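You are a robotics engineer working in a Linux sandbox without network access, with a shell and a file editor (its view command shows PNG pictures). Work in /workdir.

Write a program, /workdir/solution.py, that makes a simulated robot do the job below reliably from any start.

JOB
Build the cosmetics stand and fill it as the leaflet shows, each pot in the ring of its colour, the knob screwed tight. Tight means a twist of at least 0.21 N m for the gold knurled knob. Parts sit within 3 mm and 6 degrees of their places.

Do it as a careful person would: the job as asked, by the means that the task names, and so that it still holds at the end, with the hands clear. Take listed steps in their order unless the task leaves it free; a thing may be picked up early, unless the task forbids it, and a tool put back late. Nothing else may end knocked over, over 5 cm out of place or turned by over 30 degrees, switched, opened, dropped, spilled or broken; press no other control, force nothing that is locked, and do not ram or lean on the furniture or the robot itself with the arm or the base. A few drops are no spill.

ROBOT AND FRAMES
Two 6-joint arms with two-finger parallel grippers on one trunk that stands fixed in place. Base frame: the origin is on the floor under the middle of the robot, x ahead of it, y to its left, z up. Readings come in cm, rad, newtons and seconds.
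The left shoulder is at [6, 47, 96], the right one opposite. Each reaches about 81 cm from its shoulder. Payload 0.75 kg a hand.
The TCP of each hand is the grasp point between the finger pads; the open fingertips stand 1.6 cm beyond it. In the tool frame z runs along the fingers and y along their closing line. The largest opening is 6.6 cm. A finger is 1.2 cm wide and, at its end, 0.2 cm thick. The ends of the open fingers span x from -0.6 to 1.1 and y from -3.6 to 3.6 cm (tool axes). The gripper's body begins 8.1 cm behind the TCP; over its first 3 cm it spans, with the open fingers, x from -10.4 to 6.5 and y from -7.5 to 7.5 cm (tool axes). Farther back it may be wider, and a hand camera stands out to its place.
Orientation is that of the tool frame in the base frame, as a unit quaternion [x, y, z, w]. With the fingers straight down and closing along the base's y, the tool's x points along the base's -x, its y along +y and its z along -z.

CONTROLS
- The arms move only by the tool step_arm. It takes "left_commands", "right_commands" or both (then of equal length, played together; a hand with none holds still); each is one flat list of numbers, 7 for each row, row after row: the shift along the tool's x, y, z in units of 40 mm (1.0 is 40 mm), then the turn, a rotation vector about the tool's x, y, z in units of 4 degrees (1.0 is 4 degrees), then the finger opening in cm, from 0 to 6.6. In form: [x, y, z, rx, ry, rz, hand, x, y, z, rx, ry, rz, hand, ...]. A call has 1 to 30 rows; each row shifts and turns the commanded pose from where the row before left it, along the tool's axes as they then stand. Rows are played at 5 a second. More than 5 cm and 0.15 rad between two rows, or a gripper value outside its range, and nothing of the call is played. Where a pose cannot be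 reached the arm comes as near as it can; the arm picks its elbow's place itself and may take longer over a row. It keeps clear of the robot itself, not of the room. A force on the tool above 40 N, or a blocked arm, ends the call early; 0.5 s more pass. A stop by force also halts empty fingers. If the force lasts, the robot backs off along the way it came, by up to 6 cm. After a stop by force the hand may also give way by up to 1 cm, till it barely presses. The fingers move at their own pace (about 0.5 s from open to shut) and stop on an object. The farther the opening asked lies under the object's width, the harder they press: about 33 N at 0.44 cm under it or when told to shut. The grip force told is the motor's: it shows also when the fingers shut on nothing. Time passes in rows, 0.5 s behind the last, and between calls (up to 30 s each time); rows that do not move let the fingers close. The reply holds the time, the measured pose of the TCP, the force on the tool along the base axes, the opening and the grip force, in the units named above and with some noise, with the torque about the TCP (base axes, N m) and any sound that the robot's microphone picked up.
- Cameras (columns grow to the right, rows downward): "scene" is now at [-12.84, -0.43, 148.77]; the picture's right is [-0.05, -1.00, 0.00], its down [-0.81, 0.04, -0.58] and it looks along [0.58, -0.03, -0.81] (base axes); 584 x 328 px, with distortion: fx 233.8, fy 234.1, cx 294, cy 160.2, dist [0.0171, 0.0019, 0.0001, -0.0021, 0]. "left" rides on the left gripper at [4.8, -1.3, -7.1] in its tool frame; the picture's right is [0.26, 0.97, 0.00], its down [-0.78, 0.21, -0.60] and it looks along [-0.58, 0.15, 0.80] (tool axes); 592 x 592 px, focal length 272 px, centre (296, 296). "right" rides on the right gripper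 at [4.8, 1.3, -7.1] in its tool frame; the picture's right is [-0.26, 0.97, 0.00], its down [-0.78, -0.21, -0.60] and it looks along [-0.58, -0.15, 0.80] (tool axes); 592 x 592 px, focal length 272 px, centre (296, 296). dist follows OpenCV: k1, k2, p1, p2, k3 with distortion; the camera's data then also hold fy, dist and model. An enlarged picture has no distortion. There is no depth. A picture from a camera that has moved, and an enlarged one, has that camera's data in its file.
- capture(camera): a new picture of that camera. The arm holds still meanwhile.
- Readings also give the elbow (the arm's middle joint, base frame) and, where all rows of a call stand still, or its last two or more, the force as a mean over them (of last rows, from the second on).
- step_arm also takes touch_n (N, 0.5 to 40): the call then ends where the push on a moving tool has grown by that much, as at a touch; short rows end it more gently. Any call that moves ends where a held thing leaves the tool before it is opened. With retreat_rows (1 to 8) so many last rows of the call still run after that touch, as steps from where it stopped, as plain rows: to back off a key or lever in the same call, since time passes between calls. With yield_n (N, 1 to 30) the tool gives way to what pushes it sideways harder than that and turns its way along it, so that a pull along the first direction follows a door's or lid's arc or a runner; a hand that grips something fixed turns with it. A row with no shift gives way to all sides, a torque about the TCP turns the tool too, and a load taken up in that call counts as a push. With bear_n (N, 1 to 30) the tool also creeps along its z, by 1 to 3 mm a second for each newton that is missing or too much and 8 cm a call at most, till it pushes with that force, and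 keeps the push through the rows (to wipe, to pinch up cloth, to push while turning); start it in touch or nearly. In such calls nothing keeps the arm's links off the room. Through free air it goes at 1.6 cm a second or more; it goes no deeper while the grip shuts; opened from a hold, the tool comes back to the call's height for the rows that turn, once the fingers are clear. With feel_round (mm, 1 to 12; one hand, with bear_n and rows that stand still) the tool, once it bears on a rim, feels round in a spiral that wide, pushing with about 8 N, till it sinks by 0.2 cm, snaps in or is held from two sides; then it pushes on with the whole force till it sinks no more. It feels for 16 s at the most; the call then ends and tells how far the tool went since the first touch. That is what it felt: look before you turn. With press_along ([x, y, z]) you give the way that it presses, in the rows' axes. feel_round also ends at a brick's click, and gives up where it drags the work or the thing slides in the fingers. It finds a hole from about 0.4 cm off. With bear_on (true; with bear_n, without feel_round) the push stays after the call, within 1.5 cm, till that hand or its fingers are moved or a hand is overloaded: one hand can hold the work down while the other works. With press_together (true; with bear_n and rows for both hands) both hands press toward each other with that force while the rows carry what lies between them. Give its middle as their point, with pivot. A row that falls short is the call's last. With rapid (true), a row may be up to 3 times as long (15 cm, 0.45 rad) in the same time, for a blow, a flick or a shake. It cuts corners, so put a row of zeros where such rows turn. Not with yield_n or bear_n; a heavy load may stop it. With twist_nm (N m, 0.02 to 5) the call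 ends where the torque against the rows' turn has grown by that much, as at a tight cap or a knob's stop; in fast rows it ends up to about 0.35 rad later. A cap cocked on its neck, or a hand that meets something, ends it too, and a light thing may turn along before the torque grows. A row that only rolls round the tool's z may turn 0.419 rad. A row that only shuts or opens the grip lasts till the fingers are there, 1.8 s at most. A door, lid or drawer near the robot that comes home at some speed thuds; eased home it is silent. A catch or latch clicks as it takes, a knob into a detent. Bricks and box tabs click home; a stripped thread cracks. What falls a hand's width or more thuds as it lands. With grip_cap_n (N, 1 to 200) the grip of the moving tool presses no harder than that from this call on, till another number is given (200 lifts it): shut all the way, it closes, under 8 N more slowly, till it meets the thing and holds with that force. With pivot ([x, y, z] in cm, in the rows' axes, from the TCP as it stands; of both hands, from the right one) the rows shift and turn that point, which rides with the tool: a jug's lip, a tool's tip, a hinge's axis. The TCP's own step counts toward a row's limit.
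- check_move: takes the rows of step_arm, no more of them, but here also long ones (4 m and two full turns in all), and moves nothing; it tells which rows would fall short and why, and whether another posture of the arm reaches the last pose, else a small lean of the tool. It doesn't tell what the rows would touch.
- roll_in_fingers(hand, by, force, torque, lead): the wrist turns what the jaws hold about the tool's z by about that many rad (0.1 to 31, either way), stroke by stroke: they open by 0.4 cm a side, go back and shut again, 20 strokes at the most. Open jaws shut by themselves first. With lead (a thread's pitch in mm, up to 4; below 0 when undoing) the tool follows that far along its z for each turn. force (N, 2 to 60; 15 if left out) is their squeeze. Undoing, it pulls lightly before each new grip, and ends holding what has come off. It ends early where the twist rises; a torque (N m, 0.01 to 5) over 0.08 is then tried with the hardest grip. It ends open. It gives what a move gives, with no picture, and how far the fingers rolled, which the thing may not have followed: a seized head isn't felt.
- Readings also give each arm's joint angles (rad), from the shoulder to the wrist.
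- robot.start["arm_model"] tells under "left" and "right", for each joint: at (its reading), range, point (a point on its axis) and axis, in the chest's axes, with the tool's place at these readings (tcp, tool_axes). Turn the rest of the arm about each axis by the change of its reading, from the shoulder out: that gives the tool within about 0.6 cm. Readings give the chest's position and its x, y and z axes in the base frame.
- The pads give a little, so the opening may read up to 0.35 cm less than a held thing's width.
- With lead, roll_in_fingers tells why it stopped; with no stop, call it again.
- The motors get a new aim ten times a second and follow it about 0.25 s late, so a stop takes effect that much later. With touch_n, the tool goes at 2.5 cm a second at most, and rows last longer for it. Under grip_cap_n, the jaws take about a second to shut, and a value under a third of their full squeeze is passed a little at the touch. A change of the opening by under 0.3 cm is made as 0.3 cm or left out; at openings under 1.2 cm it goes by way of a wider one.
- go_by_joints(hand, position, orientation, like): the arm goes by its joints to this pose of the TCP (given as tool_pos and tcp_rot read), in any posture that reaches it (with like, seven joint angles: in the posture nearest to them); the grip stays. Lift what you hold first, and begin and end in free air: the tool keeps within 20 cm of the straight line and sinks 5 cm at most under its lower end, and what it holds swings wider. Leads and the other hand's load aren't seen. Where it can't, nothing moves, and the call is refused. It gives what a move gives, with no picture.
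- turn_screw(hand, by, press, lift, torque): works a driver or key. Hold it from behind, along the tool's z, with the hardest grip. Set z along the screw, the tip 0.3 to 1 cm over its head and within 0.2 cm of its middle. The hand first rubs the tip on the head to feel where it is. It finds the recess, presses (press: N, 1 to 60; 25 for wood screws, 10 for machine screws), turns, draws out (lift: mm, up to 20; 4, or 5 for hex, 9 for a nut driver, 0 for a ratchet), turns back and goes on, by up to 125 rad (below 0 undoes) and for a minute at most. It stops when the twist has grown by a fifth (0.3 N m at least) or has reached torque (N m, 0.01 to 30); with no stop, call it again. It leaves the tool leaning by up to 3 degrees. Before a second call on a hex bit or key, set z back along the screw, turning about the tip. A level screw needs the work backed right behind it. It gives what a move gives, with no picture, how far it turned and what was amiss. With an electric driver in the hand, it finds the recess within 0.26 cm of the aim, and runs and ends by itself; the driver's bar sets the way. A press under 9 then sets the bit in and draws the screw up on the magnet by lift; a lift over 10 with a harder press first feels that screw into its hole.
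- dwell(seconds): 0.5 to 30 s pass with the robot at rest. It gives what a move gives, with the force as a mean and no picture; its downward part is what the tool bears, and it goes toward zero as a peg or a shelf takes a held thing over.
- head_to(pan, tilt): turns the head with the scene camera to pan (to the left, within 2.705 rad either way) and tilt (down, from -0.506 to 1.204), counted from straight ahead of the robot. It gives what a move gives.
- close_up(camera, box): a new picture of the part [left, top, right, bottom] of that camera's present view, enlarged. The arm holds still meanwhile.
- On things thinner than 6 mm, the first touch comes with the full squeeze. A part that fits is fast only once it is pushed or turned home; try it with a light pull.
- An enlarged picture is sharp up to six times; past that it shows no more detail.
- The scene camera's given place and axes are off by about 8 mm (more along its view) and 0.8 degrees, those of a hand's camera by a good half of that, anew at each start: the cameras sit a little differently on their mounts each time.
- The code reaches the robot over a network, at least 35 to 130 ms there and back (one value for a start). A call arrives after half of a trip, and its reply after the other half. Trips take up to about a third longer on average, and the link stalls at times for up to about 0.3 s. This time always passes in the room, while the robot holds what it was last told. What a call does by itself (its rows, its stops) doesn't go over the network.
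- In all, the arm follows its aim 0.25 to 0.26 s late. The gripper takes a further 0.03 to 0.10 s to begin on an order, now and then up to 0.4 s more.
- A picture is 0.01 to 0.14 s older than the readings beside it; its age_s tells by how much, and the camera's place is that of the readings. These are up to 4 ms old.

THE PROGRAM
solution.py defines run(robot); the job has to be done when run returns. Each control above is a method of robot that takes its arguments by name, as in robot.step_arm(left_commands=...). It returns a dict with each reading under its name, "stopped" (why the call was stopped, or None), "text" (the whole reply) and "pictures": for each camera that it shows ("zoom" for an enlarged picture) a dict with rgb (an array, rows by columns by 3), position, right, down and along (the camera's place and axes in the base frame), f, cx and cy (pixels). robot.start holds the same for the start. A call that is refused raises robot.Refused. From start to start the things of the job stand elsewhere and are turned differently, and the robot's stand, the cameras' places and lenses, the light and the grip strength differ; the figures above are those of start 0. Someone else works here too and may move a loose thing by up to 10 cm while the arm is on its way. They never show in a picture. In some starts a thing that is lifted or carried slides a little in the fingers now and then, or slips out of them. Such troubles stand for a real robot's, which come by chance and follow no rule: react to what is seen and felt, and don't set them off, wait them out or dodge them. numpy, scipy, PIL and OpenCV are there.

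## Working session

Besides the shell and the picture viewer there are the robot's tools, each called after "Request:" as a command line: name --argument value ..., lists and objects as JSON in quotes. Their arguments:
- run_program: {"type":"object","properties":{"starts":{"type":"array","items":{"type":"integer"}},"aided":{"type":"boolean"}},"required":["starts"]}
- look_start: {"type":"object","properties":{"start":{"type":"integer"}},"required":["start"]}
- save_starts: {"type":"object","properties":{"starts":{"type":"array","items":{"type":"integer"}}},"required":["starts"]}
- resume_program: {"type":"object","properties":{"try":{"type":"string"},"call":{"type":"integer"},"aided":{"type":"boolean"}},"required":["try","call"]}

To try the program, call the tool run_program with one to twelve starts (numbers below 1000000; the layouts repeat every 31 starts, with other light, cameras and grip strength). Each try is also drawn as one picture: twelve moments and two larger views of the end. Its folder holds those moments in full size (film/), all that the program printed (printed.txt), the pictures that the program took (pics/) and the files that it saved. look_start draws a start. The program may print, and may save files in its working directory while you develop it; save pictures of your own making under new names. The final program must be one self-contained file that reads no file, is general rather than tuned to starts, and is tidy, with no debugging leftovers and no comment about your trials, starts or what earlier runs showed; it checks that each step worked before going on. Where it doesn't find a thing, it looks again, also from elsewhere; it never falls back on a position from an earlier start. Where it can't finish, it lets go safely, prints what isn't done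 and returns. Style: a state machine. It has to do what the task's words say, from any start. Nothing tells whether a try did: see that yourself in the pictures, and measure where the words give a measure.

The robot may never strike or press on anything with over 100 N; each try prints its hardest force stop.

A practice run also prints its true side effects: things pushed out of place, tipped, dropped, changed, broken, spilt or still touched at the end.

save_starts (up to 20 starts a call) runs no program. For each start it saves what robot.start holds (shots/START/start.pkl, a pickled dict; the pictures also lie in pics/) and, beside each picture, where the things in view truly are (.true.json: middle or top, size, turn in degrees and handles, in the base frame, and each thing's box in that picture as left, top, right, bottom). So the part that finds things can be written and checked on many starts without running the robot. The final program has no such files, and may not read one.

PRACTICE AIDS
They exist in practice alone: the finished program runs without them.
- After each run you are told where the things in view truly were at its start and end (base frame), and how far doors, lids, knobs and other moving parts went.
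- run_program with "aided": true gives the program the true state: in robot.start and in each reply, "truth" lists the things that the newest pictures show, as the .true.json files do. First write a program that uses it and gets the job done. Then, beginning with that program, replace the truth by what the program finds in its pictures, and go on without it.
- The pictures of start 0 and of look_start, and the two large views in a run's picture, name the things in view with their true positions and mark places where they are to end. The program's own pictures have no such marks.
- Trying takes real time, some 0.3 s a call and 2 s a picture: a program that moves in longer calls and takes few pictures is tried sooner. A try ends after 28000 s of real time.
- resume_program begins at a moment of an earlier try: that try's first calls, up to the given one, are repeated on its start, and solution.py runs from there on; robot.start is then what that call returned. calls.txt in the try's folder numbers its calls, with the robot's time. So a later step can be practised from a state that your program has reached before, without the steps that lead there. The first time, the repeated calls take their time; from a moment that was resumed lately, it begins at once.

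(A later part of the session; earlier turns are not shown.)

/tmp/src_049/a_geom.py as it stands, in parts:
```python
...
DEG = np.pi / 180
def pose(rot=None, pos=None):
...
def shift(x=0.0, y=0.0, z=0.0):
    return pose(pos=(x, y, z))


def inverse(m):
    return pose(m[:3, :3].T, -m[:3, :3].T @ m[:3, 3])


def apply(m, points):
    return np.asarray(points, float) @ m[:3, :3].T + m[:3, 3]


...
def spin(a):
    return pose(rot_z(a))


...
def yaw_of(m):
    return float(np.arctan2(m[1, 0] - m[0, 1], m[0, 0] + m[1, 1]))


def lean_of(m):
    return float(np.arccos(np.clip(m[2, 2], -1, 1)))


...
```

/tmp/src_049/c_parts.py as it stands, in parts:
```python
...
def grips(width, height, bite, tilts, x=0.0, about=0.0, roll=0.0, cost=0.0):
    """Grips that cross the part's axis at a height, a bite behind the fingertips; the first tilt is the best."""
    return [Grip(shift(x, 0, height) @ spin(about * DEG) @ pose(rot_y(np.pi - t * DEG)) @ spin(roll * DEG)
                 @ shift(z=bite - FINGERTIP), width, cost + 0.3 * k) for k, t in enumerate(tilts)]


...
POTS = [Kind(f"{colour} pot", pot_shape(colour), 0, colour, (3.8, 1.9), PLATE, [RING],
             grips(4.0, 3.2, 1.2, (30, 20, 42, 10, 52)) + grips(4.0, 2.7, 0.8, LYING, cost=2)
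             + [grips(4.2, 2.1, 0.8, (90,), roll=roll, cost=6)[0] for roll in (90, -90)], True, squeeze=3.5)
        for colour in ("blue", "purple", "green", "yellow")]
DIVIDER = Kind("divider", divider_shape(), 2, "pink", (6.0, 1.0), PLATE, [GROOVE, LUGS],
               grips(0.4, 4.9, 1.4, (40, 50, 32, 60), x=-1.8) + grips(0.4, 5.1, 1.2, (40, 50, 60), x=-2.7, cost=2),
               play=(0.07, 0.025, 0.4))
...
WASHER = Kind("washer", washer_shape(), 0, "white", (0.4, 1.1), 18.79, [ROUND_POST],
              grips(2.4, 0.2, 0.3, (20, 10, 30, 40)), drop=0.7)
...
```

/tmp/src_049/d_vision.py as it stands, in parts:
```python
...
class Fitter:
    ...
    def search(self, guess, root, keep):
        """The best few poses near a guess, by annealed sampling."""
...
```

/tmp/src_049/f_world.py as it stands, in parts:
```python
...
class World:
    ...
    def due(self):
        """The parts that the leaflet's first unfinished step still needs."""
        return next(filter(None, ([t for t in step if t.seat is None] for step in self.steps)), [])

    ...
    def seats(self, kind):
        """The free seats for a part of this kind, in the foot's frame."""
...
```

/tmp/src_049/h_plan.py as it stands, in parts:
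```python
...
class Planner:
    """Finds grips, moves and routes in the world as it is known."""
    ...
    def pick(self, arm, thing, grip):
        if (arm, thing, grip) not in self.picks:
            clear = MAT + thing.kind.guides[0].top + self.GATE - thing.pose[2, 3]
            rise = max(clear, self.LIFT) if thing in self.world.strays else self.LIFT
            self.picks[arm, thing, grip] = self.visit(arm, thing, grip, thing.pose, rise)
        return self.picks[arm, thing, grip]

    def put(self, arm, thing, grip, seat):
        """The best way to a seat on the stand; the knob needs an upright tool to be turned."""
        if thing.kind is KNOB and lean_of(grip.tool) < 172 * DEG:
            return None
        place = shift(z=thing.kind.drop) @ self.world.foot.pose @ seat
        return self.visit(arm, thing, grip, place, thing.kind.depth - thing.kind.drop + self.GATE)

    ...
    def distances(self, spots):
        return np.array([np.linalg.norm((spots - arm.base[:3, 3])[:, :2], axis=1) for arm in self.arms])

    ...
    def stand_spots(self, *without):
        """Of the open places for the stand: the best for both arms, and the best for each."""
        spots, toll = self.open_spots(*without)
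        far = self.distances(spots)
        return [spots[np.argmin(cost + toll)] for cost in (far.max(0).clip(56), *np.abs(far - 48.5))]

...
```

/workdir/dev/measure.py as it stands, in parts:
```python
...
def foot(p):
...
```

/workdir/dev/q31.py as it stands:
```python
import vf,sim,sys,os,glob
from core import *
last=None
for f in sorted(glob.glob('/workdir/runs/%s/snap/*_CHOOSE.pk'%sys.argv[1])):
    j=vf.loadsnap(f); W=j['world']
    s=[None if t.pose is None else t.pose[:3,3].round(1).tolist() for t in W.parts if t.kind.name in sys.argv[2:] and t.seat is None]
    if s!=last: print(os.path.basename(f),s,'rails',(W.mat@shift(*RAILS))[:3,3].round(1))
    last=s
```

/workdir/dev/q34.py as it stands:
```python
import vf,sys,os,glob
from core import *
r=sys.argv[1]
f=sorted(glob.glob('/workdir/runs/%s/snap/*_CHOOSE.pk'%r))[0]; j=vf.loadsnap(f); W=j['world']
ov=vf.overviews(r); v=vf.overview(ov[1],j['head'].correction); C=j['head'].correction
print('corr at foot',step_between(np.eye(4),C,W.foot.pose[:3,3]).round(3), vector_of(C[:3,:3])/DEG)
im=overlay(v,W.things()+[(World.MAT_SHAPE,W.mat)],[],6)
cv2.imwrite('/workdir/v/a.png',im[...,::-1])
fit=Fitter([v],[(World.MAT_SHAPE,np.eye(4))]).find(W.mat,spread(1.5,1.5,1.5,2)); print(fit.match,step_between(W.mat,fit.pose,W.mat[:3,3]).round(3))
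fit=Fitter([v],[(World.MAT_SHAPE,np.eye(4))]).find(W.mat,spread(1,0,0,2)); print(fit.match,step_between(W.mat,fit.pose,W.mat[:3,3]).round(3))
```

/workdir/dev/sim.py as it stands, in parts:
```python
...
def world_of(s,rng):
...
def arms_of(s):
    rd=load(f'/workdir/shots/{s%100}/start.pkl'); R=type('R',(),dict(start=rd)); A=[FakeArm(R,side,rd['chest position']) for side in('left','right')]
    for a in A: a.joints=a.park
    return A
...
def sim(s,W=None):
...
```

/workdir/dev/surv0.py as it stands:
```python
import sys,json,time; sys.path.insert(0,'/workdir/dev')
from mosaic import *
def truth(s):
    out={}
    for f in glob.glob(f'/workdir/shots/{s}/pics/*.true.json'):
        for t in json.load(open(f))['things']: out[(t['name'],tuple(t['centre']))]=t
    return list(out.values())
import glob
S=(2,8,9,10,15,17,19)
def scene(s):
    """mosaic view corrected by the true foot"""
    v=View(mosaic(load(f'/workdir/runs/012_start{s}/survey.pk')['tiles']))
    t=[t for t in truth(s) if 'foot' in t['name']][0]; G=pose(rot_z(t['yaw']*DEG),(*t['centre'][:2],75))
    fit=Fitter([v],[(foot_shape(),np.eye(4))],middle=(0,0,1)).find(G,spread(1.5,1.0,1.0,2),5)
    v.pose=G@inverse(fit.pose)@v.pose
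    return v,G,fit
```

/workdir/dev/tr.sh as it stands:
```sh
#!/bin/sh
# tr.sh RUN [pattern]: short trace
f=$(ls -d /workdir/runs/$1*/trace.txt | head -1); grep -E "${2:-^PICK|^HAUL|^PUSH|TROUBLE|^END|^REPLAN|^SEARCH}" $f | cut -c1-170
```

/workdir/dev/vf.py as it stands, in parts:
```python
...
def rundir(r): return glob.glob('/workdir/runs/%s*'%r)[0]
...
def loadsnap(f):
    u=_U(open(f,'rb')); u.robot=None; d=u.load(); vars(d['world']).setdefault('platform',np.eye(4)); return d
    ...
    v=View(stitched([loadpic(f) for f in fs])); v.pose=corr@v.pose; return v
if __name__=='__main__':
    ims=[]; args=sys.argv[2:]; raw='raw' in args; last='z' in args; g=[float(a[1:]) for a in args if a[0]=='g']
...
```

Request:
run_program --starts '[44,48,49,50,57,60,63,72,73,76]'

```text
start 44: the program ran to its end; ended at 628 s after 242 calls; force stops 0; side effects: none; picture: runs/049_start44/film.png
truly, at the start (base frame, cm): cream stand foot middle [51.8, 13.8, 85.3], turned -2.0 degrees; grooved cream column middle [66.1, 14.4, 78.5], turned -4.0 degrees; small green pot middle [43.4, -11.0, 77.1], turned -146.0 degrees; pink divider middle [60.5, -3.3, 78.0], turned 0.0 degrees; red lipstick middle [39.2, -21.0, 78.6], turned -55.0 degrees; small blue pot middle [41.3, -27.0, 77.1], turned 89.0 degrees; pink divider middle [60.5, -7.3, 78.0], turned 0.0 degrees; red lipstick middle [57.4, -30.1, 77.6], turned 155.0 degrees; small yellow pot middle [32.8, 6.8, 76.1], turned 56.0 degrees; pink divider middle [60.5, -11.3, 78.0], turned 0.0 degrees; red lipstick middle [53.3, -23.5, 78.6], turned -134.0 degrees; small purple pot middle [51.8, -10.4, 77.1], turned -49.0 degrees; pink divider middle [60.5, -15.3, 78.0], turned 0.0 degrees; red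 lipstick middle [65.1, -33.1, 77.6], turned -41.0 degrees; cream lipstick tray middle [68.0, 43.5, 76.3], turned 73.0 degrees; gold spacer middle [62.7, -0.4, 78.3], turned 76.0 degrees
truly, at the end (base frame, cm): cream stand foot middle [46.5, 2.3, 85.3], turned 0.0 degrees; grooved cream column middle [66.1, 14.4, 78.5], turned -4.0 degrees; small green pot middle [43.4, -11.0, 77.1], turned -146.0 degrees; pink divider middle [60.5, -3.3, 78.0], turned 0.0 degrees; red lipstick middle [39.2, -21.0, 78.6], turned -55.0 degrees; small blue pot middle [41.3, -27.0, 77.1], turned 89.0 degrees; pink divider middle [60.5, -7.3, 78.0], turned 0.0 degrees; red lipstick middle [57.4, -30.1, 77.6], turned 155.0 degrees; small yellow pot middle [32.8, 6.8, 76.1], turned 56.0 degrees; pink divider middle [60.5, -11.3, 78.0], turned 0.0 degrees; red lipstick middle [53.3, -23.5, 78.6], turned -134.0 degrees; small purple pot middle [51.8, -10.4, 77.1], turned -49.0 degrees; pink divider middle [60.5, -15.3, 78.0], turned 0.0 degrees; red lipstick middle [65.1, -33.1, 77.6], turned -41.0 degrees; cream lipstick tray middle [68.0, 43.5, 76.3], turned 73.0 degrees; gold spacer middle [62.7, -0.4, 78.3], turned 76.0 degrees
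choose: there is no way to move the column
choose: there is no way to move the column
choose: there is no way to move the column
choose: there is no way to move the column
choose: there is no way to move the column
choose: there is no way to move the column
choose: there is no way to move the column
choose: there is no way to move the column
choose: there is no way to move the column
choose: there is no way to move the column
choose: there is no way to move the column
choose: there is no way to move the column
not done: 1 x column, 1 x blue pot, 1 x purple pot, 1 x green pot, 1 x yellow pot, 4 x divider, 1 x tray, 4 x lipstick, 1 x spacer, 1 x dish, 1 x washer, 1 x knob

start 48: the program ran to its end; ended at 1461 s after 1105 calls; force stops 2, the hardest at 40 N; side effects: none; picture: runs/049_start48/film.png
truly, at the start (base frame, cm): cream stand foot middle [53.2, -1.3, 85.3], turned 79.0 degrees; grooved cream column middle [51.8, 22.0, 78.5], turned -116.0 degrees; small green pot middle [33.9, -24.5, 76.1], turned 38.0 degrees; pink divider middle [60.0, -14.2, 78.0], turned 0.0 degrees; red lipstick middle [42.2, -35.8, 78.6], turned -41.0 degrees; small blue pot middle [54.0, -35.4, 77.1], turned -5.0 degrees; pink divider middle [60.0, -18.2, 78.0], turned 0.0 degrees; red lipstick middle [48.5, -34.3, 78.6], turned 68.0 degrees; small yellow pot middle [34.2, 10.0, 76.6], turned -180.0 degrees; pink divider middle [60.0, -22.2, 78.0], turned 0.0 degrees; red lipstick middle [54.4, -44.2, 77.6], turned -11.0 degrees; small purple pot middle [40.8, -21.1, 77.1], turned -54.0 degrees; pink divider middle [60.0, -26.2, 78.0], turned 0.0 degrees; red lipstick middle [40.4, -28.6, 78.6], turned -52.0 degrees; cream lipstick tray middle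 [58.8, 35.4, 76.3], turned -14.0 degrees; gold spacer middle [64.9, 14.6, 78.3], turned 8.0 degrees
truly, at the end (base frame, cm): cream stand foot middle [41.6, -16.1, 85.3], turned 116.0 degrees; grooved cream column middle [41.6, -16.2, 79.5], turned 26.0 degrees; small green pot middle [36.2, -14.2, 78.1], turned 154.0 degrees; red lipstick middle [46.2, -18.1, 87.1], turned -138.0 degrees; small blue pot middle [39.7, -21.5, 78.1], turned 94.0 degrees; pink divider middle [46.2, -13.9, 79.0], turned -154.0 degrees; red lipstick middle [43.5, -11.5, 87.1], turned -103.0 degrees; pink divider middle [39.4, -11.6, 79.0], turned -65.0 degrees; red lipstick middle [37.0, -14.2, 87.1], turned -140.0 degrees; small purple pot middle [43.5, -10.7, 78.1], turned -28.0 degrees; pink divider middle [37.0, -18.3, 79.0], turned 25.0 degrees; red lipstick middle [39.7, -20.7, 87.1], turned 108.0 degrees; cream lipstick tray middle [41.6, -16.1, 84.3], turned 112.0 degrees; gold spacer middle [41.6, -16.1, 88.9], turned -28.0 degrees; pink top dish middle [41.6, -16.1, 93.0], turned -124.0 degrees; gold knurled knob middle [41.6, -16.1, 95.5], turned 3.0 degrees
haul: the left arm stopped: stopped in row 7 (left hand): the force on the tool passed its limit at 40 N (the readings are from after the stop); the commanded pose is now the measured one
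haul: the left arm stopped: stopped in row 29 (left hand): the force on the tool passed its limit at 40 N (the readings are from after the stop); the commanded pose is now the measured one
done

start 49: the program ran to its end; ended at 1371 s after 1147 calls; force stops 0; side effects: none; picture: runs/049_start49/film.png
truly, at the start (base frame, cm): cream stand foot middle [51.8, 7.1, 85.3], turned -88.0 degrees; grooved cream column middle [50.6, 29.4, 78.5], turned 3.0 degrees; small green pot middle [39.2, -21.9, 77.1], turned -161.0 degrees; pink divider middle [59.2, -7.7, 78.0], turned 2.0 degrees; red lipstick middle [48.5, -15.2, 78.6], turned 40.0 degrees; small blue pot middle [39.4, -31.9, 77.1], turned 46.0 degrees; pink divider middle [59.3, -11.7, 78.0], turned 2.0 degrees; red lipstick middle [47.6, -20.5, 78.6], turned -141.0 degrees; small yellow pot middle [37.0, 9.0, 77.1], turned 172.0 degrees; pink divider middle [59.5, -15.7, 78.0], turned 2.0 degrees; red lipstick middle [65.3, -36.6, 77.6], turned -171.0 degrees; small purple pot middle [56.8, -28.6, 77.1], turned -176.0 degrees; pink divider middle [59.6, -19.7, 78.0], turned 2.0 degrees; red lipstick middle [57.6, -39.3, 77.6], turned 55.0 degrees; cream lipstick tray middle [57.8, 42.4, 76.3], turned 171.0 degrees; gold spacer middle [62.7, 29.2, 78.3], turned 171.0 degrees
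truly, at the end (base frame, cm): cream stand foot middle [40.9, -9.2, 85.3], turned -37.0 degrees; grooved cream column middle [40.9, -9.2, 79.5], turned 53.0 degrees; red lipstick middle [40.2, -4.1, 87.1], turned -150.0 degrees; small blue pot middle [40.1, -3.5, 78.1], turned 114.0 degrees; pink divider middle [45.0, -12.2, 79.0], turned 144.0 degrees; red lipstick middle [45.9, -8.5, 87.1], turned 165.0 degrees; small yellow pot middle [35.3, -10.0, 78.1], turned 167.0 degrees; pink divider middle [36.8, -6.1, 79.0], turned -37.0 degrees; red lipstick middle [35.9, -9.8, 87.1], turned -149.0 degrees; small purple pot middle [41.8, -14.8, 78.1], turned -63.0 degrees; pink divider middle [37.9, -13.3, 79.0], turned 53.0 degrees; red lipstick middle [41.6, -14.1, 87.1], turned 63.0 degrees; cream lipstick tray middle [40.9, -9.1, 84.3], turned 53.0 degrees; gold spacer middle [40.9, -9.1, 88.9], turned 116.0 degrees; pink top dish middle [40.9, -9.1, 93.0], turned 150.0 degrees; white knob washer middle [40.9, -9.1, 94.0], turned -67.0 degrees
pick: the yellow pot is not well in the hand
release: the tray is not in its place
choose: there is no way to move the knob
choose: there is no way to move the knob
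choose: there is no way to move the knob
choose: there is no way to move the knob
choose: there is no way to move the knob
choose: there is no way to move the knob
choose: there is no way to move the knob
choose: there is no way to move the knob
choose: there is no way to move the knob
choose: there is no way to move the knob
choose: there is no way to move the knob
choose: there is no way to move the knob
not done: 1 x knob

start 50: the program ran to its end; ended at 1602 s after 1144 calls; force stops 1, the hardest at 40 N; side effects: none; picture: runs/049_start50/film.png
truly, at the start (base frame, cm): cream stand foot middle [48.0, 10.8, 85.3], turned -90.0 degrees; grooved cream column middle [33.6, 25.5, 78.5], turned 152.0 degrees; small green pot middle [42.4, -18.1, 77.1], turned 77.0 degrees; pink divider middle [55.0, -4.2, 78.0], turned 0.0 degrees; red lipstick middle [26.8, -23.0, 75.0], turned 84.0 degrees; small blue pot middle [41.5, -30.9, 76.1], turned 98.0 degrees; pink divider middle [55.0, -8.2, 78.0], turned 0.0 degrees; red lipstick middle [32.2, -15.6, 78.6], turned 175.0 degrees; small yellow pot middle [28.9, 10.2, 76.6], turned 24.0 degrees; pink divider middle [55.0, -12.2, 78.0], turned 0.0 degrees; red lipstick middle [47.1, -10.5, 78.6], turned -116.0 degrees; small purple pot middle [50.9, -28.0, 77.1], turned 121.0 degrees; pink divider middle [55.0, -16.2, 78.0], turned 0.0 degrees; red lipstick middle [31.7, -10.8, 78.6], turned -43.0 degrees; cream lipstick tray middle [57.6, 44.8, 76.3], turned -37.0 degrees; gold spacer middle [27.6, 27.8, 77.3], turned 63.0 degrees
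truly, at the end (base frame, cm): cream stand foot middle [36.1, 11.9, 85.3], turned 75.0 degrees; small green pot middle [33.3, 16.9, 78.1], turned -43.0 degrees; pink divider middle [31.1, 13.2, 79.0], turned -15.0 degrees; red lipstick middle [38.6, 7.6, 87.1], turned 50.0 degrees; small blue pot middle [31.2, 9.1, 78.1], turned 167.0 degrees; pink divider middle [37.5, 16.8, 79.0], turned -105.0 degrees; red lipstick middle [33.6, 16.3, 87.1], turned 175.0 degrees; pink divider middle [34.8, 7.0, 79.0], turned 76.0 degrees; red lipstick middle [31.7, 9.5, 87.1], turned -136.0 degrees; cream lipstick tray middle [36.1, 11.9, 84.3], turned 165.0 degrees; pink top dish middle [36.1, 11.9, 93.0], turned 37.0 degrees; gold knurled knob middle [36.1, 11.9, 95.5], turned 109.0 degrees
haul: the stand is not where it was
haul: the right arm stopped: stopped in row 11 (right hand): the force on the tool passed its limit at 40 N (the readings are from after the stop); the commanded pose is now the measured one
release: the tray is not in its place
done

start 57: the program ran to its end; ended at 1463 s after 1056 calls; force stops 0; side effects: none; picture: runs/049_start57/film.png
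truly, at the start (base frame, cm): cream stand foot middle [47.3, -1.9, 85.3], turned -1.0 degrees; grooved cream column middle [27.9, -1.0, 78.5], turned 60.0 degrees; small green pot middle [31.8, -20.9, 77.1], turned -12.0 degrees; pink divider middle [50.0, -14.2, 78.0], turned 0.0 degrees; red lipstick middle [32.7, -30.5, 78.6], turned 89.0 degrees; small blue pot middle [24.0, -20.1, 76.1], turned 89.0 degrees; pink divider middle [50.0, -18.2, 78.0], turned 0.0 degrees; red lipstick middle [28.6, -34.3, 78.6], turned -90.0 degrees; small yellow pot middle [24.2, 17.1, 76.6], turned 51.0 degrees; pink divider middle [50.0, -22.2, 78.0], turned 0.0 degrees; red lipstick middle [32.5, -37.1, 78.6], turned 46.0 degrees; small purple pot middle [41.4, -33.9, 77.1], turned -141.0 degrees; pink divider middle [50.0, -26.2, 78.0], turned 0.0 degrees; red lipstick middle [32.6, -44.4, 77.6], turned -137.0 degrees; cream lipstick tray middle [51.7, 33.5, 76.3], turned -28.0 degrees; gold spacer middle [34.2, 19.3, 78.3], turned -163.0 degrees
truly, at the end (base frame, cm): cream stand foot middle [32.8, -2.6, 85.3], turned -124.0 degrees; grooved cream column middle [32.8, -2.6, 79.5], turned 146.0 degrees; small green pot middle [34.0, -8.2, 78.1], turned 180.0 degrees; pink divider middle [28.4, 0.3, 79.0], turned -34.0 degrees; red lipstick middle [33.5, -7.6, 87.1], turned -110.0 degrees; pink divider middle [30.0, -6.9, 79.0], turned 57.0 degrees; red lipstick middle [27.8, -3.3, 87.1], turned 84.0 degrees; small yellow pot middle [31.7, 3.0, 78.1], turned 106.0 degrees; pink divider middle [35.6, 1.7, 79.0], turned -124.0 degrees; small purple pot middle [27.3, -3.7, 78.1], turned 21.0 degrees; pink divider middle [37.1, -5.4, 79.0], turned 147.0 degrees; red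 lipstick middle [32.2, 2.3, 87.1], turned 6.0 degrees; cream lipstick tray middle [32.8, -2.6, 84.3], turned 53.0 degrees; pink top dish middle [32.8, -2.7, 93.0], turned -132.0 degrees; white knob washer middle [32.8, -2.7, 94.0], turned -68.0 degrees; gold knurled knob middle [32.8, -2.6, 95.5], turned -113.0 degrees
done

start 60: the program ran to its end; ended at 1632 s after 1191 calls; force stops 1, the hardest at 40 N; side effects: none; picture: runs/049_start60/film.png
truly, at the start (base frame, cm): cream stand foot middle [50.4, 3.5, 85.3], turned -83.0 degrees; grooved cream column middle [27.9, -13.8, 77.5], turned -61.0 degrees; small green pot middle [35.4, -43.7, 76.1], turned 72.0 degrees; pink divider middle [55.0, -14.2, 78.0], turned 0.0 degrees; red lipstick middle [45.7, -47.1, 75.0], turned -159.0 degrees; small blue pot middle [31.4, -20.5, 77.1], turned -68.0 degrees; pink divider middle [55.0, -18.2, 78.0], turned 0.0 degrees; red lipstick middle [48.1, -27.7, 78.6], turned 69.0 degrees; small yellow pot middle [33.4, 5.0, 77.1], turned -106.0 degrees; pink divider middle [55.0, -22.2, 78.0], turned 0.0 degrees; red lipstick middle [40.3, -41.9, 75.0], turned 165.0 degrees; small purple pot middle [52.8, -44.2, 76.1], turned -121.0 degrees; pink divider middle [55.0, -26.2, 78.0], turned 0.0 degrees; red lipstick middle [28.8, -27.8, 77.6], turned 172.0 degrees; cream lipstick tray middle [57.2, 37.2, 76.3], turned -167.0 degrees; gold spacer middle [27.7, 25.3, 75.0], turned 90.0 degrees
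truly, at the end (base frame, cm): cream stand foot middle [38.8, 4.8, 85.3], turned 117.0 degrees; small green pot middle [33.4, 6.6, 78.1], turned 143.0 degrees; red lipstick middle [40.1, 9.6, 87.1], turned 173.0 degrees; small blue pot middle [37.0, -0.6, 78.1], turned 96.0 degrees; pink divider middle [36.4, 9.4, 79.0], turned -63.0 degrees; red lipstick middle [34.0, 6.2, 87.1], turned 172.0 degrees; small yellow pot middle [44.2, 3.0, 78.1], turned 40.0 degrees; pink divider middle [34.0, 2.4, 79.0], turned 27.0 degrees; pink divider middle [41.0, 0.3, 79.0], turned 117.0 degrees; red lipstick middle [37.4, 0.0, 87.1], turned -36.0 degrees; cream lipstick tray middle [38.8, 4.8, 84.3], turned -151.0 degrees; pink top dish middle [38.8, 4.8, 93.0], turned -166.0 degrees; gold knurled knob middle [38.8, 4.8, 95.5], turned 110.0 degrees
haul: the left arm stopped: stopped in row 13 (left hand): the force on the tool passed its limit at 40 N (the readings are from after the stop); the commanded pose is now the measured one
done

start 63: the program ran to its end; ended at 1422 s after 1025 calls; force stops 0; side effects: none; picture: runs/049_start63/film.png
truly, at the start (base frame, cm): cream stand foot middle [49.5, 9.1, 85.3], turned -91.0 degrees; grooved cream column middle [34.2, 5.2, 78.5], turned 78.0 degrees; small green pot middle [55.3, -34.0, 76.1], turned 126.0 degrees; pink divider middle [55.0, -4.2, 78.0], turned 0.0 degrees; red lipstick middle [60.2, -27.2, 78.6], turned -37.0 degrees; small blue pot middle [35.8, -31.7, 76.1], turned -104.0 degrees; pink divider middle [55.0, -8.2, 78.0], turned 0.0 degrees; red lipstick middle [45.2, -10.1, 78.6], turned -163.0 degrees; small yellow pot middle [27.3, 13.4, 76.1], turned 42.0 degrees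; pink divider middle [55.0, -12.2, 78.0], turned 0.0 degrees; red lipstick middle [29.7, -15.4, 77.6], turned 15.0 degrees; small purple pot middle [45.2, -32.2, 76.1], turned -124.0 degrees; pink divider middle [55.0, -16.2, 78.0], turned 0.0 degrees; red lipstick middle [28.9, -10.4, 77.6], turned 83.0 degrees; cream lipstick tray middle [60.3, 46.8, 76.3], turned 23.0 degrees; gold spacer middle [46.7, 38.0, 78.3], turned -116.0 degrees
truly, at the end (base frame, cm): cream stand foot middle [36.6, 10.1, 85.3], turned -14.0 degrees; pink divider middle [35.4, 5.1, 79.0], turned 76.0 degrees; red lipstick middle [39.1, 5.8, 87.1], turned -19.0 degrees; small blue pot middle [33.7, 15.0, 78.1], turned 75.0 degrees; pink divider middle [37.8, 15.1, 79.0], turned -104.0 degrees; red lipstick middle [32.3, 7.7, 87.1], turned 95.0 degrees; small yellow pot middle [31.8, 7.1, 78.1], turned 43.0 degrees; pink divider middle [31.6, 11.3, 79.0], turned -14.0 degrees; red lipstick middle [34.1, 14.5, 87.1], turned 9.0 degrees; cream lipstick tray middle [36.6, 10.1, 84.3], turned -105.0 degrees; pink top dish middle [36.6, 10.2, 93.0], turned 28.0 degrees; gold knurled knob middle [36.6, 10.1, 95.5], turned -136.0 degrees
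carry: the spacer has slipped out
done

start 72: the program ran to its end; ended at 1615 s after 1264 calls; force stops 0; side effects: none; picture: runs/049_start72/film.png
truly, at the start (base frame, cm): cream stand foot middle [58.0, 5.8, 85.3], turned -90.0 degrees; grooved cream column middle [37.0, 8.8, 77.5], turned 29.0 degrees; small green pot middle [46.7, -37.6, 76.0], turned -178.0 degrees; pink divider middle [65.0, -9.2, 78.0], turned 0.0 degrees; red lipstick middle [53.7, -40.1, 77.6], turned -112.0 degrees; small blue pot middle [70.0, -38.9, 76.1], turned 58.0 degrees; pink divider middle [65.0, -13.2, 78.0], turned 0.0 degrees; red lipstick middle [62.6, -33.0, 78.6], turned 75.0 degrees; small yellow pot middle [39.0, 1.6, 76.1], turned -5.0 degrees; pink divider middle [65.0, -17.2, 78.0], turned 0.0 degrees; red lipstick middle [60.7, -28.7, 78.6], turned -45.0 degrees; small purple pot middle [54.9, -36.6, 76.0], turned -2.0 degrees; pink divider middle [65.0, -21.2, 78.0], turned 0.0 degrees; red lipstick middle [45.3, -25.0, 78.6], turned 102.0 degrees; cream lipstick tray middle [72.8, 38.8, 76.2], turned -5.0 degrees; gold spacer middle [42.5, 15.8, 78.3], turned -177.0 degrees
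truly, at the end (base frame, cm): cream stand foot middle [43.8, -14.6, 85.3], turned -71.0 degrees; pink divider middle [39.0, -16.3, 79.0], turned 20.0 degrees; red lipstick middle [46.1, -10.1, 87.1], turned -36.0 degrees; pink divider middle [42.2, -9.7, 79.0], turned -70.0 degrees; red lipstick middle [41.7, -19.0, 87.1], turned 32.0 degrees; small yellow pot middle [38.8, -12.1, 78.1], turned 29.0 degrees; pink divider middle [45.6, -19.4, 79.0], turned 109.0 degrees; red lipstick middle [39.4, -12.4, 87.1], turned -86.0 degrees; small purple pot middle [41.4, -19.7, 78.1], turned 139.0 degrees; cream lipstick tray middle [43.9, -14.6, 84.3], turned -71.0 degrees; gold spacer middle [43.9, -14.6, 88.9], turned -93.0 degrees; pink top dish middle [43.9, -14.6, 93.0], turned 41.0 degrees; white knob washer middle [43.9, -14.6, 94.0], turned -57.0 degrees; gold knurled knob middle [46.7, 23.9, 76.3], turned -141.0 degrees
choose: there is no way to move the knob
choose: there is no way to move the knob
choose: there is no way to move the knob
choose: there is no way to move the knob
choose: there is no way to move the knob
choose: there is no way to move the knob
choose: there is no way to move the knob
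choose: there is no way to move the knob
choose: there is no way to move the knob
choose: there is no way to move the knob
choose: there is no way to move the knob
choose: there is no way to move the knob
not done: 1 x knob

start 73: the program ran to its end; ended at 1434 s after 1063 calls; force stops 0; side effects: none; picture: runs/049_start73/film.png
truly, at the start (base frame, cm): cream stand foot middle [53.0, 0.8, 85.3], turned -90.0 degrees; grooved cream column middle [60.0, 23.6, 78.5], turned -155.0 degrees; small green pot middle [44.0, -27.6, 77.1], turned -90.0 degrees; pink divider middle [60.0, -14.2, 78.0], turned 0.0 degrees; red lipstick middle [49.5, -35.8, 78.6], turned -154.0 degrees; small blue pot middle [37.3, -40.3, 76.6], turned 116.0 degrees; pink divider middle [60.0, -18.2, 78.0], turned 0.0 degrees; red lipstick middle [49.7, -23.0, 78.6], turned -141.0 degrees; small yellow pot middle [49.2, -12.7, 77.1], turned 95.0 degrees; pink divider middle [60.0, -22.2, 78.0], turned 0.0 degrees; red lipstick middle [38.3, -29.2, 78.6], turned 105.0 degrees; small purple pot middle [36.9, -20.1, 77.1], turned -3.0 degrees; pink divider middle [60.0, -26.2, 78.0], turned 0.0 degrees; red lipstick middle [54.2, -39.6, 77.6], turned -10.0 degrees; cream lipstick tray middle [59.6, 37.5, 76.3], turned -99.0 degrees; gold spacer middle [53.6, 23.4, 78.3], turned 122.0 degrees
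truly, at the end (base frame, cm): cream stand foot middle [40.8, -15.3, 85.3], turned -23.0 degrees; grooved cream column middle [40.8, -15.3, 79.5], turned -25.0 degrees; red lipstick middle [39.0, -10.6, 87.1], turned -11.0 degrees; small blue pot middle [38.7, -10.1, 78.1], turned 78.0 degrees; pink divider middle [42.8, -10.6, 79.0], turned -112.0 degrees; small yellow pot middle [35.5, -17.4, 78.1], turned 132.0 degrees; pink divider middle [38.7, -20.0, 79.0], turned 68.0 degrees; pink divider middle [36.1, -13.3, 79.0], turned -22.0 degrees; red lipstick middle [36.1, -17.0, 87.1], turned 13.0 degrees; cream lipstick tray middle [40.8, -15.3, 84.3], turned -24.0 degrees; gold spacer middle [40.7, -15.3, 88.9], turned 115.0 degrees; pink top dish middle [40.7, -15.3, 93.0], turned -52.0 degrees; gold knurled knob middle [40.8, -15.3, 95.5], turned 45.0 degrees
done

start 76: the program ran to its end; ended at 1769 s after 1278 calls; force stops 0; side effects: none; picture: runs/049_start76/film.png
truly, at the start (base frame, cm): cream stand foot middle [48.7, 1.6, 85.3], turned -91.0 degrees; grooved cream column middle [33.3, -0.1, 78.5], turned -163.0 degrees; small green pot middle [55.8, -39.8, 76.1], turned 106.0 degrees; pink divider middle [55.4, -13.5, 78.0], turned -1.0 degrees; red lipstick middle [44.2, -26.4, 78.6], turned 158.0 degrees; small blue pot middle [27.0, -35.1, 76.0], turned 93.0 degrees; pink divider middle [55.4, -17.5, 78.0], turned -1.0 degrees; red lipstick middle [46.2, -33.0, 78.6], turned 80.0 degrees; small yellow pot middle [46.3, -13.3, 77.1], turned -104.0 degrees; pink divider middle [55.3, -21.5, 78.0], turned -1.0 degrees; red lipstick middle [41.3, -40.4, 77.6], turned 154.0 degrees; small purple pot middle [38.4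, -21.7, 77.1], turned -178.0 degrees; pink divider middle [55.2, -25.5, 78.0], turned -1.0 degrees; red lipstick middle [46.4, -43.0, 77.6], turned -39.0 degrees; cream lipstick tray middle [60.5, 32.2, 76.3], turned -104.0 degrees; gold spacer middle [52.2, 20.0, 78.3], turned 128.0 degrees
truly, at the end (base frame, cm): cream stand foot middle [38.3, -9.7, 85.3], turned 106.0 degrees; grooved cream column middle [38.3, -9.7, 79.5], turned 16.0 degrees; small green pot middle [33.4, -6.9, 78.1], turned 77.0 degrees; pink divider middle [43.2, -8.2, 79.0], turned -164.0 degrees; red lipstick middle [33.9, -7.2, 87.1], turned 176.0 degrees; small blue pot middle [35.6, -14.7, 78.1], turned 91.0 degrees; pink divider middle [36.9, -4.7, 79.0], turned -74.0 degrees; red lipstick middle [35.9, -14.0, 87.1], turned 113.0 degrees; small yellow pot middle [43.3, -12.4, 78.1], turned 35.0 degrees; pink divider middle [39.8, -14.6, 79.0], turned 106.0 degrees; red lipstick middle [40.8, -5.3, 87.1], turned -25.0 degrees; small purple pot middle [41.1, -4.7, 78.1], turned -147.0 degrees; pink divider middle [33.3, -11.1, 79.0], turned 16.0 degrees; cream lipstick tray middle [38.3, -9.7, 84.3], turned -74.0 degrees; gold spacer middle [38.4, -9.7, 88.9], turned 95.0 degrees; pink top dish middle [38.4, -9.7, 93.0], turned 110.0 degrees
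insert: the tray does not go in
pick: the hand does not get to the lipstick
pick: the hand does not get to the lipstick
pick: the hand does not get to the lipstick
pick: the hand does not get to the knob
done
```

```bash
cd /workdir; for r in 44 49 72; do echo == $r; sh dev/tr.sh 049_start$r "^PICK|^HAUL|^PUSH|TROUBLE|^SEARCH" | grep -B5 -m1 "no way to move"; done; cd dev; cat > q30.py <<'EOF'
import vf,sim,sys,os,glob,re
from core import *
def first_stuck(r):
    L=open(vf.rundir(r)+'/trace.txt').read().split('\n'); k=[i for i,l in enumerate(L) if 'no way to move' in l][0]
    return vf.rundir(r)+'/snap/%04d_CHOOSE.pk'%int(L[k-1].split()[1][1:])
if __name__=='__main__':
  for r in sys.argv[1:]:
    f=first_stuck(r); print(f)
    j=vf.loadsnap(f); W=j['world']; A=j['arms']
    print('foot',W.foot.pose[:3,3].round(1),'mat',W.mat[:3,3].round(1),[a.base[:3,3].round(1) for a in A])
    w=W.due()[0]; print(w.kind.name,w.pose[:3,3].round(1),lean_of(w.pose)/DEG,yaw_of(w.pose)/DEG)
    P=Planner(W,A)
    for g in w.kind.grips[:7]:
        print(round(180-lean_of(g.tool)/DEG),[(a.side[0],*[v and round(v.cost,1) for v in (P.pick(a,w,g),P.put(a,w,g,W.seats(w.kind)[0]))]) for a in A])
    print('spots',[s.round(1) for s in P.stand_spots()],P.distances(np.array(P.stand_spots())).round(0))
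EOF
python3 q30.py 049_start44 049_start49 049_start72
```

```text
== 44
HAUL c73 t100 real124 HAUL l30 to (46,2) +0
  TROUBLE there is no way to move the column
== 49
PICK c823 t1051 real1671 lipstick r35 cost 3.5 from [48.3, -21.5, 75.0] lean 0
PICK c857 t1092 real1728 spacer l35 cost 0.5 from [64.0, 29.0, 75.0] lean 0
PICK c898 t1135 real1822 dish l28 cost 4.4 from [36.9, 41.6, 75.0] lean 0
PICK c940 t1189 real1916 washer l20 cost 4.1 from [48.3, 22.4, 75.7] lean 0
PUSH c975 t1230 real1985 HAUL l40 to (42,-11) +0
  TROUBLE there is no way to move the knob
== 72
PICK c928 t1202 real1819 lipstick r35 cost 3.2 from [45.8, -25.5, 75.0] lean 0
PICK c964 t1248 real1901 spacer l45 cost 1.7 from [42.6, 15.3, 75.0] lean 0
PICK c1010 t1303 real1991 dish l28 cost 4.5 from [55.6, 34.7, 75.0] lean 0
PICK c1051 t1370 real2158 washer l30 cost 5.0 from [54.6, 21.4, 75.7] lean 0
PUSH c1101 t1430 real2271 HAUL l40 to (48,-17) +0
  TROUBLE there is no way to move the knob
/workdir/runs/049_start44/snap/0099_CHOOSE.pk
foot [46.8  1.6 75. ] mat [52.4 11.1 75. ] [array([ 6.6, 46.3, 95.9]), array([  6.8, -47.4,  96. ])]
column [ 86.2 -16.5  75.9] 89.36276438915891 -106.02794463521809
57 [('l', None, np.float64(1.3)), ('r', None, np.float64(1.3))]
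65 [('l', None, np.float64(1.4)), ('r', None, np.float64(1.4))]
73 [('l', None, None), ('r', None, None)]
57 [('l', None, None), ('r', None, None)]
65 [('l', None, None), ('r', None, None)]
73 [('l', None, None), ('r', None, None)]
30 [('l', None, None), ('r', None, None)]
spots [array([46.8,  1.6, 75. ]), array([46.4, 12.7, 75. ]), array([46.8,  1.6, 75. ])] [[60. 52. 60.]
 [63. 72. 63.]]
/workdir/runs/049_start49/snap/1001_CHOOSE.pk
foot [41.1 -9.9 75. ] mat [50.7  6.1 75. ] [array([ 6.3, 46.3, 96. ]), array([  6.8, -48.1,  96. ])]
knob [65.8  2.9 75. ] 0.01044995454958167 1.7331237504306198
0 [('l', None, None), ('r', None, np.float64(0.6))]
30 [('l', None, None), ('r', None, None)]
42 [('l', None, None), ('r', None, None)]
52 [('l', None, None), ('r', None, None)]
spots [array([41.9, -0.2, 75. ]), array([41.7,  8.8, 75. ]), array([ 42.4, -15.2,  75. ])] [[59. 52. 71.]
 [59. 67. 48.]]
/workdir/runs/049_start72/snap/1135_CHOOSE.pk
foot [ 44.2 -15.1  75. ] mat [56.7  5.5 75. ] [array([ 5.6, 46.3, 96.1]), array([  7. , -47.7,  96.1])]
knob [46.8 23.5 75. ] 0.044056026071578276 89.87252416168916
0 [('l', np.float64(0.2), None), ('r', None, np.float64(0.2))]
30 [('l', np.float64(1.0), None), ('r', None, None)]
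42 [('l', np.float64(1.1), None), ('r', None, None)]
52 [('l', np.float64(1.1), None), ('r', None, None)]
spots [array([47.7, -0.6, 75. ]), array([47.6,  8.4, 75. ]), array([ 47.9, -21.6,  75. ])] [[63. 57. 80.]
 [62. 69. 49.]]
```

```bash
cd /workdir/dev; python3 q31.py 049_start44 column; python3 q31.py 049_start49 knob; python3 q34.py 049_start44; cp ../v/a.png ../v/b.png; python3 q34.py 049_start49
```

```text
0073_CHOOSE.pk [[86.2, -16.5, 75.9]] rails [50.3 27.1 75.7]
0111_CHOOSE.pk [[69.3, -16.0, 76.0]] rails [50.3 27.1 75.7]
0124_CHOOSE.pk [[74.3, -28.4, 76.0]] rails [50.3 27.1 75.7]
0137_CHOOSE.pk [[69.5, -27.1, 76.0]] rails [50.3 27.1 75.7]
0148_CHOOSE.pk [[73.3, 12.0, 76.0]] rails [50.3 27.1 75.7]
0161_CHOOSE.pk [[74.5, -26.5, 76.0]] rails [50.3 27.1 75.7]
0172_CHOOSE.pk [[72.9, 12.2, 76.0]] rails [50.3 27.1 75.7]
0183_CHOOSE.pk [[73.0, 12.1, 76.0]] rails [50.3 27.1 75.7]
0194_CHOOSE.pk [[80.1, 18.7, 76.0]] rails [50.3 27.1 75.7]
0207_CHOOSE.pk [[76.4, 12.2, 76.0]] rails [50.3 27.1 75.7]
0220_CHOOSE.pk [[76.9, 12.0, 76.0]] rails [50.3 27.1 75.7]
0233_CHOOSE.pk [[69.4, -16.0, 76.0]] rails [50.3 27.1 75.7]
0072_CHOOSE.pk [[65.8, 2.9, 75.0]] rails [48.1 22.  75.7]
1009_CHOOSE.pk [[66.9, 2.9, 74.0]] rails [48.1 22.  75.7]
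1021_CHOOSE.pk [[65.7, 2.9, 75.0]] rails [48.1 22.  75.7]
1034_CHOOSE.pk [[65.8, 3.0, 75.0]] rails [48.1 22.  75.7]
1047_CHOOSE.pk [[65.8, 2.7, 74.5]] rails [48.1 22.  75.7]
1060_CHOOSE.pk [[66.0, 2.7, 74.5]] rails [48.1 22.  75.7]
1073_CHOOSE.pk [[65.8, 2.5, 74.5]] rails [48.1 22.  75.7]
1086_CHOOSE.pk [[65.7, 3.0, 75.0]] rails [48.1 22.  75.7]
1099_CHOOSE.pk [[65.8, 2.5, 74.5]] rails [48.1 22.  75.7]
1112_CHOOSE.pk [[65.8, 3.1, 75.0]] rails [48.1 22.  75.7]
1125_CHOOSE.pk [[65.7, 2.7, 74.5]] rails [48.1 22.  75.7]
1138_CHOOSE.pk [[65.8, 3.0, 75.0]] rails [48.1 22.  75.7]
corr at foot [ 0.251  0.052 -0.305 -0.003  0.008  0.   ] [-0.16304654  0.45847946  0.00502536]
0.8001149645018457 [-0.202 -0.135  0.255 -0.001  0.003 -0.001]
0.7339805328488495 [ 0.003 -0.008  0.     0.     0.     0.   ]
corr at foot [ 0.015  0.002 -0.036  0.     0.012 -0.   ] [ 0.01188997  0.66228079 -0.02412416]
0.7871667883312755 [-0.428  0.239  0.518 -0.001  0.009 -0.001]
0.7543939508682205 [-0.012 -0.011  0.     0.     0.    -0.   ]
```

View /workdir/v/b.png

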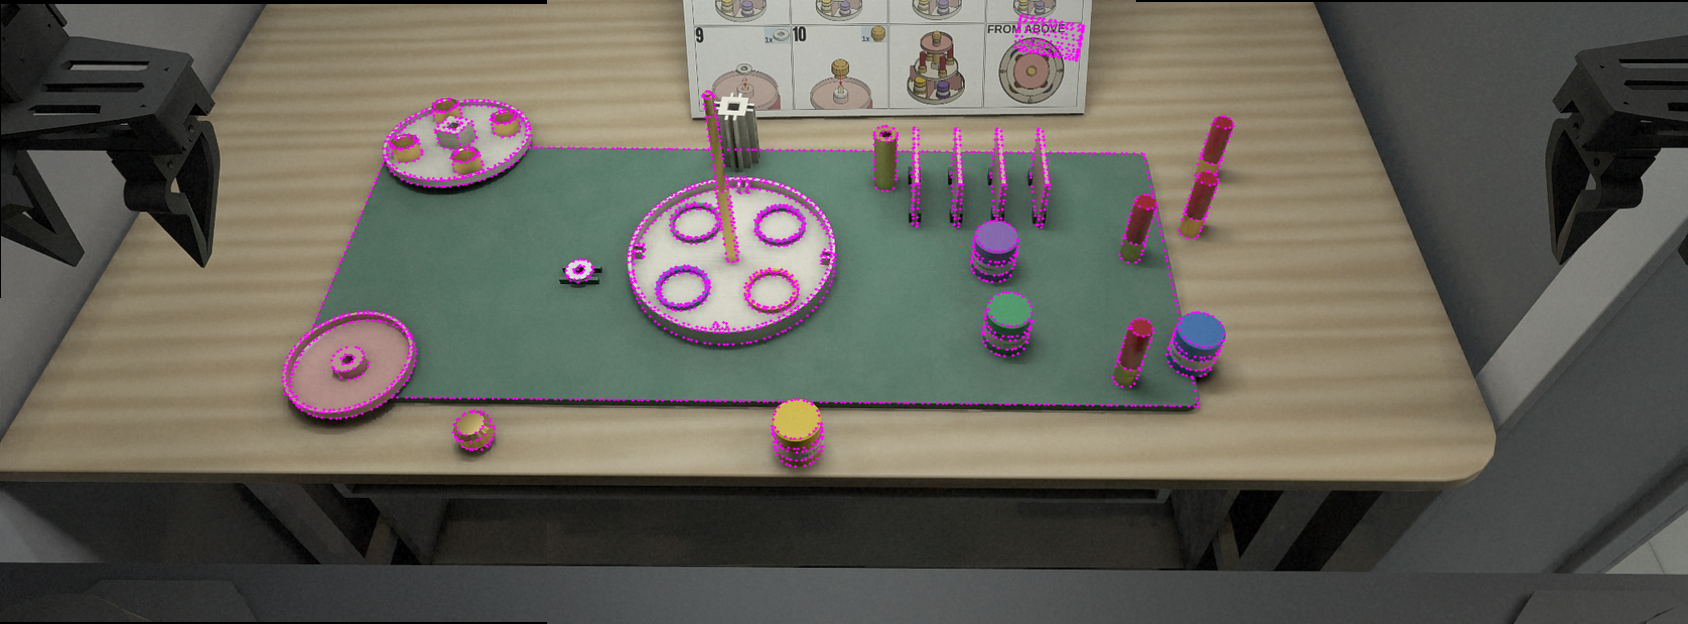

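View /workdir/v/a.png

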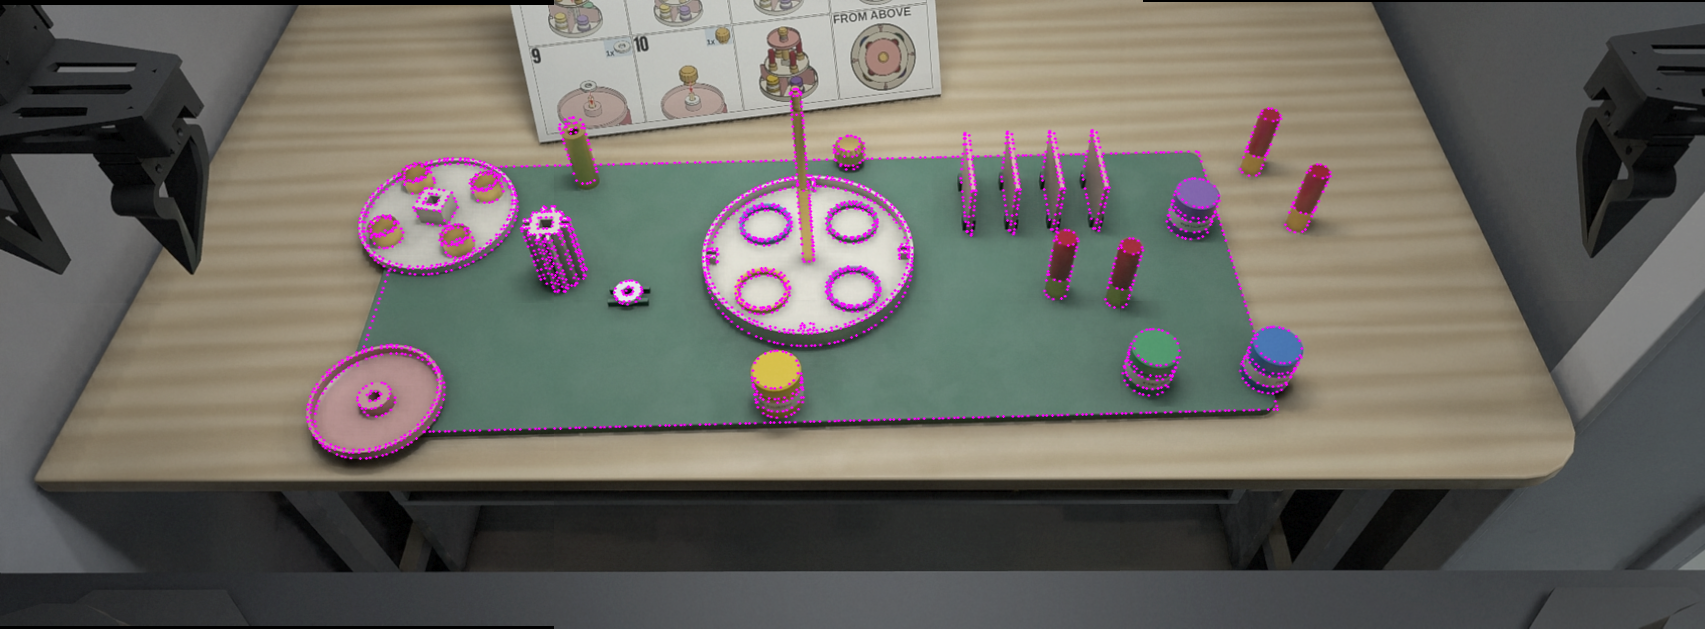

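```bash
cd /workdir/dev; cat > mkdb.py <<'EOF'
"""true-frame places of dish and knob for each layout, from runs (via the mat) -> db.pk"""
import vf,sys,os,glob,re,pickle
from core import *
db={}
for d in sorted(glob.glob('/workdir/runs/0*_start*')):
    s=int(re.search(r'start(\d+)',d).group(1))%31
    fs=sorted(glob.glob(d+'/snap/*_CHOOSE.pk'))
    if not fs or int(os.path.basename(fs[0])[:4])>140: continue
    try: W=vf.loadsnap(fs[0])['world']
    except Exception: continue
    e=db.setdefault(s,{})
    for t in W.parts:
        if t.kind.name in('dish','knob','tray','spacer','column') and t.pose is not None:
            l=inverse(W.mat)@t.pose
            if l[0,3]<19: e[t.kind.name]=l
pickle.dump(db,open('db.pk','wb'))
import sim
for s in range(31):
    W=sim.world_of(s,np.random.default_rng(0)); e=db.get(s,{})
    print(s,W.mat[:2,3].round(0),*['%s %s%s'%(k,e[k][:2,3].round(0),'L' if lean_of(e[k])>1 else '') for k in ('dish','knob') if k in e],'maxx %.0f'%max(apply(inverse(W.mat),t.pose[:3,3])[0] for t in W.parts if abs(apply(inverse(W.mat),t.pose[:3,3])[1]+3)<33))
EOF
python3 mkdb.py; cat > q40.py <<'EOF'
from core import *
import sim
W=sim.world_of(0,np.random.default_rng(0)); A=sim.arms_of(0)
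for t in W.parts: t.pose=None
W.foot.pose=shift(40,-30,75); W.mat=shift(62,5,75)
for kind in dict.fromkeys(t.kind for t in W.parts):
    th=[t for t in W.parts if t.kind is kind][0]; o=''
    if kind in POTS[1:]: continue
    for r in np.arange(60,82,1.0):
        th.pose=shift(6+r*np.cos(.75),47-r*np.sin(.75),75.7 if kind is WASHER else 75)@spin(-.75 if kind is DIVIDER else 0); P=Planner(W,A)
        o+='#' if any(P.pick(A[0],th,g) for g in kind.grips) else '.'
    th.pose=None; print('%-10s'%kind.name,o,59+o.rfind('#')+1)
EOF
python3 q40.py
```

```text
0 [51.  1.] dish [-11.  36.] knob [-14.  10.] maxx 9
1 [46. 11.] dish [-10.  35.] knob [-10.  12.] maxx 9
2 [46.  6.] dish [-9. 30.] knob [ 4. 13.] maxx 9
3 [36.  6.] dish [-7. 40.] knob [-14.   8.] maxx 15
4 [46.  6.] dish [-9. 30.] knob [15. -2.] maxx 12
5 [51.  1.] dish [-16.  37.] knob [-14.  24.] maxx 11
6 [46.  6.] dish [-6. 34.] knob [-19.   5.] maxx 9
7 [41.  1.] dish [-14.  29.] knob [11. 22.] maxx 9
8 [56.  6.] dish [-2. 40.] knob [-18.   9.] maxx 9
9 [42. 12.] dish [-12.  39.] knob [ 8. 19.] maxx 9
10 [56.  6.] dish [-1. 29.] knob [-14. -10.] maxx 9
11 [51.  1.] dish [-9. 34.] knob [-6. 16.] maxx 9
12 [46.  1.] dish [-13.  34.] knob [15.  1.] maxx 9
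13 [52. 12.] dish [-13.  34.] knob [-19.  22.] maxx 14
14 [47.  2.] dish [-15.  36.] knob [-8. 20.] maxx 9
15 [41.  7.] dish [-15.  37.] knob [10. 19.] maxx 14
16 [46.  1.] dish [-9. 30.] knob [-20.  21.] maxx 10
17 [51.  1.] dish [-14.  33.] knob [-18.   1.] maxx 14
18 [50.  7.] dish [-13.  36.] knob [15. -4.] maxx 13
19 [46. 11.] dish [-11.  34.] knob [-13.  -8.] maxx 9
20 [51. 11.] dish [-9. 40.] knob [-4. 24.] maxx 9
21 [41.  1.] dish [-8. 40.] knob [ 6. 19.] maxx 9
22 [43.  6.] dish [-16.  32.] knob [ 4. 16.] maxx 9
23 [43.  1.] dish [-8. 40.] maxx 9
24 [46. 16.] dish [-15.  37.] knob [-15.  -0.] maxx 14
25 [44.  2.] dish [-16.  37.] knob [11. -2.] maxx 9
26 [41.  1.] dish [-10.  36.] knob [-13.  10.] maxx 9
27 [46.  1.] dish [-5. 40.] knob [-14.   3.] maxx 13
28 [46.  1.] dish [-12.  34.] knob [-19.  10.] maxx 14
29 [46.  1.] dish [-8. 34.] knob [-14.  -2.] maxx 9
30 [46. 11.] dish [-15.  30.] knob [ 7. 19.] maxx 11
column     #########............. 68
blue pot   #############......... 72
divider    #################..... 76
tray       ########.............. 67
lipstick   ###############....... 74
spacer     ###############....... 74
dish       #############......... 72
washer     ############.......... 71
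knob       #############......... 72
```

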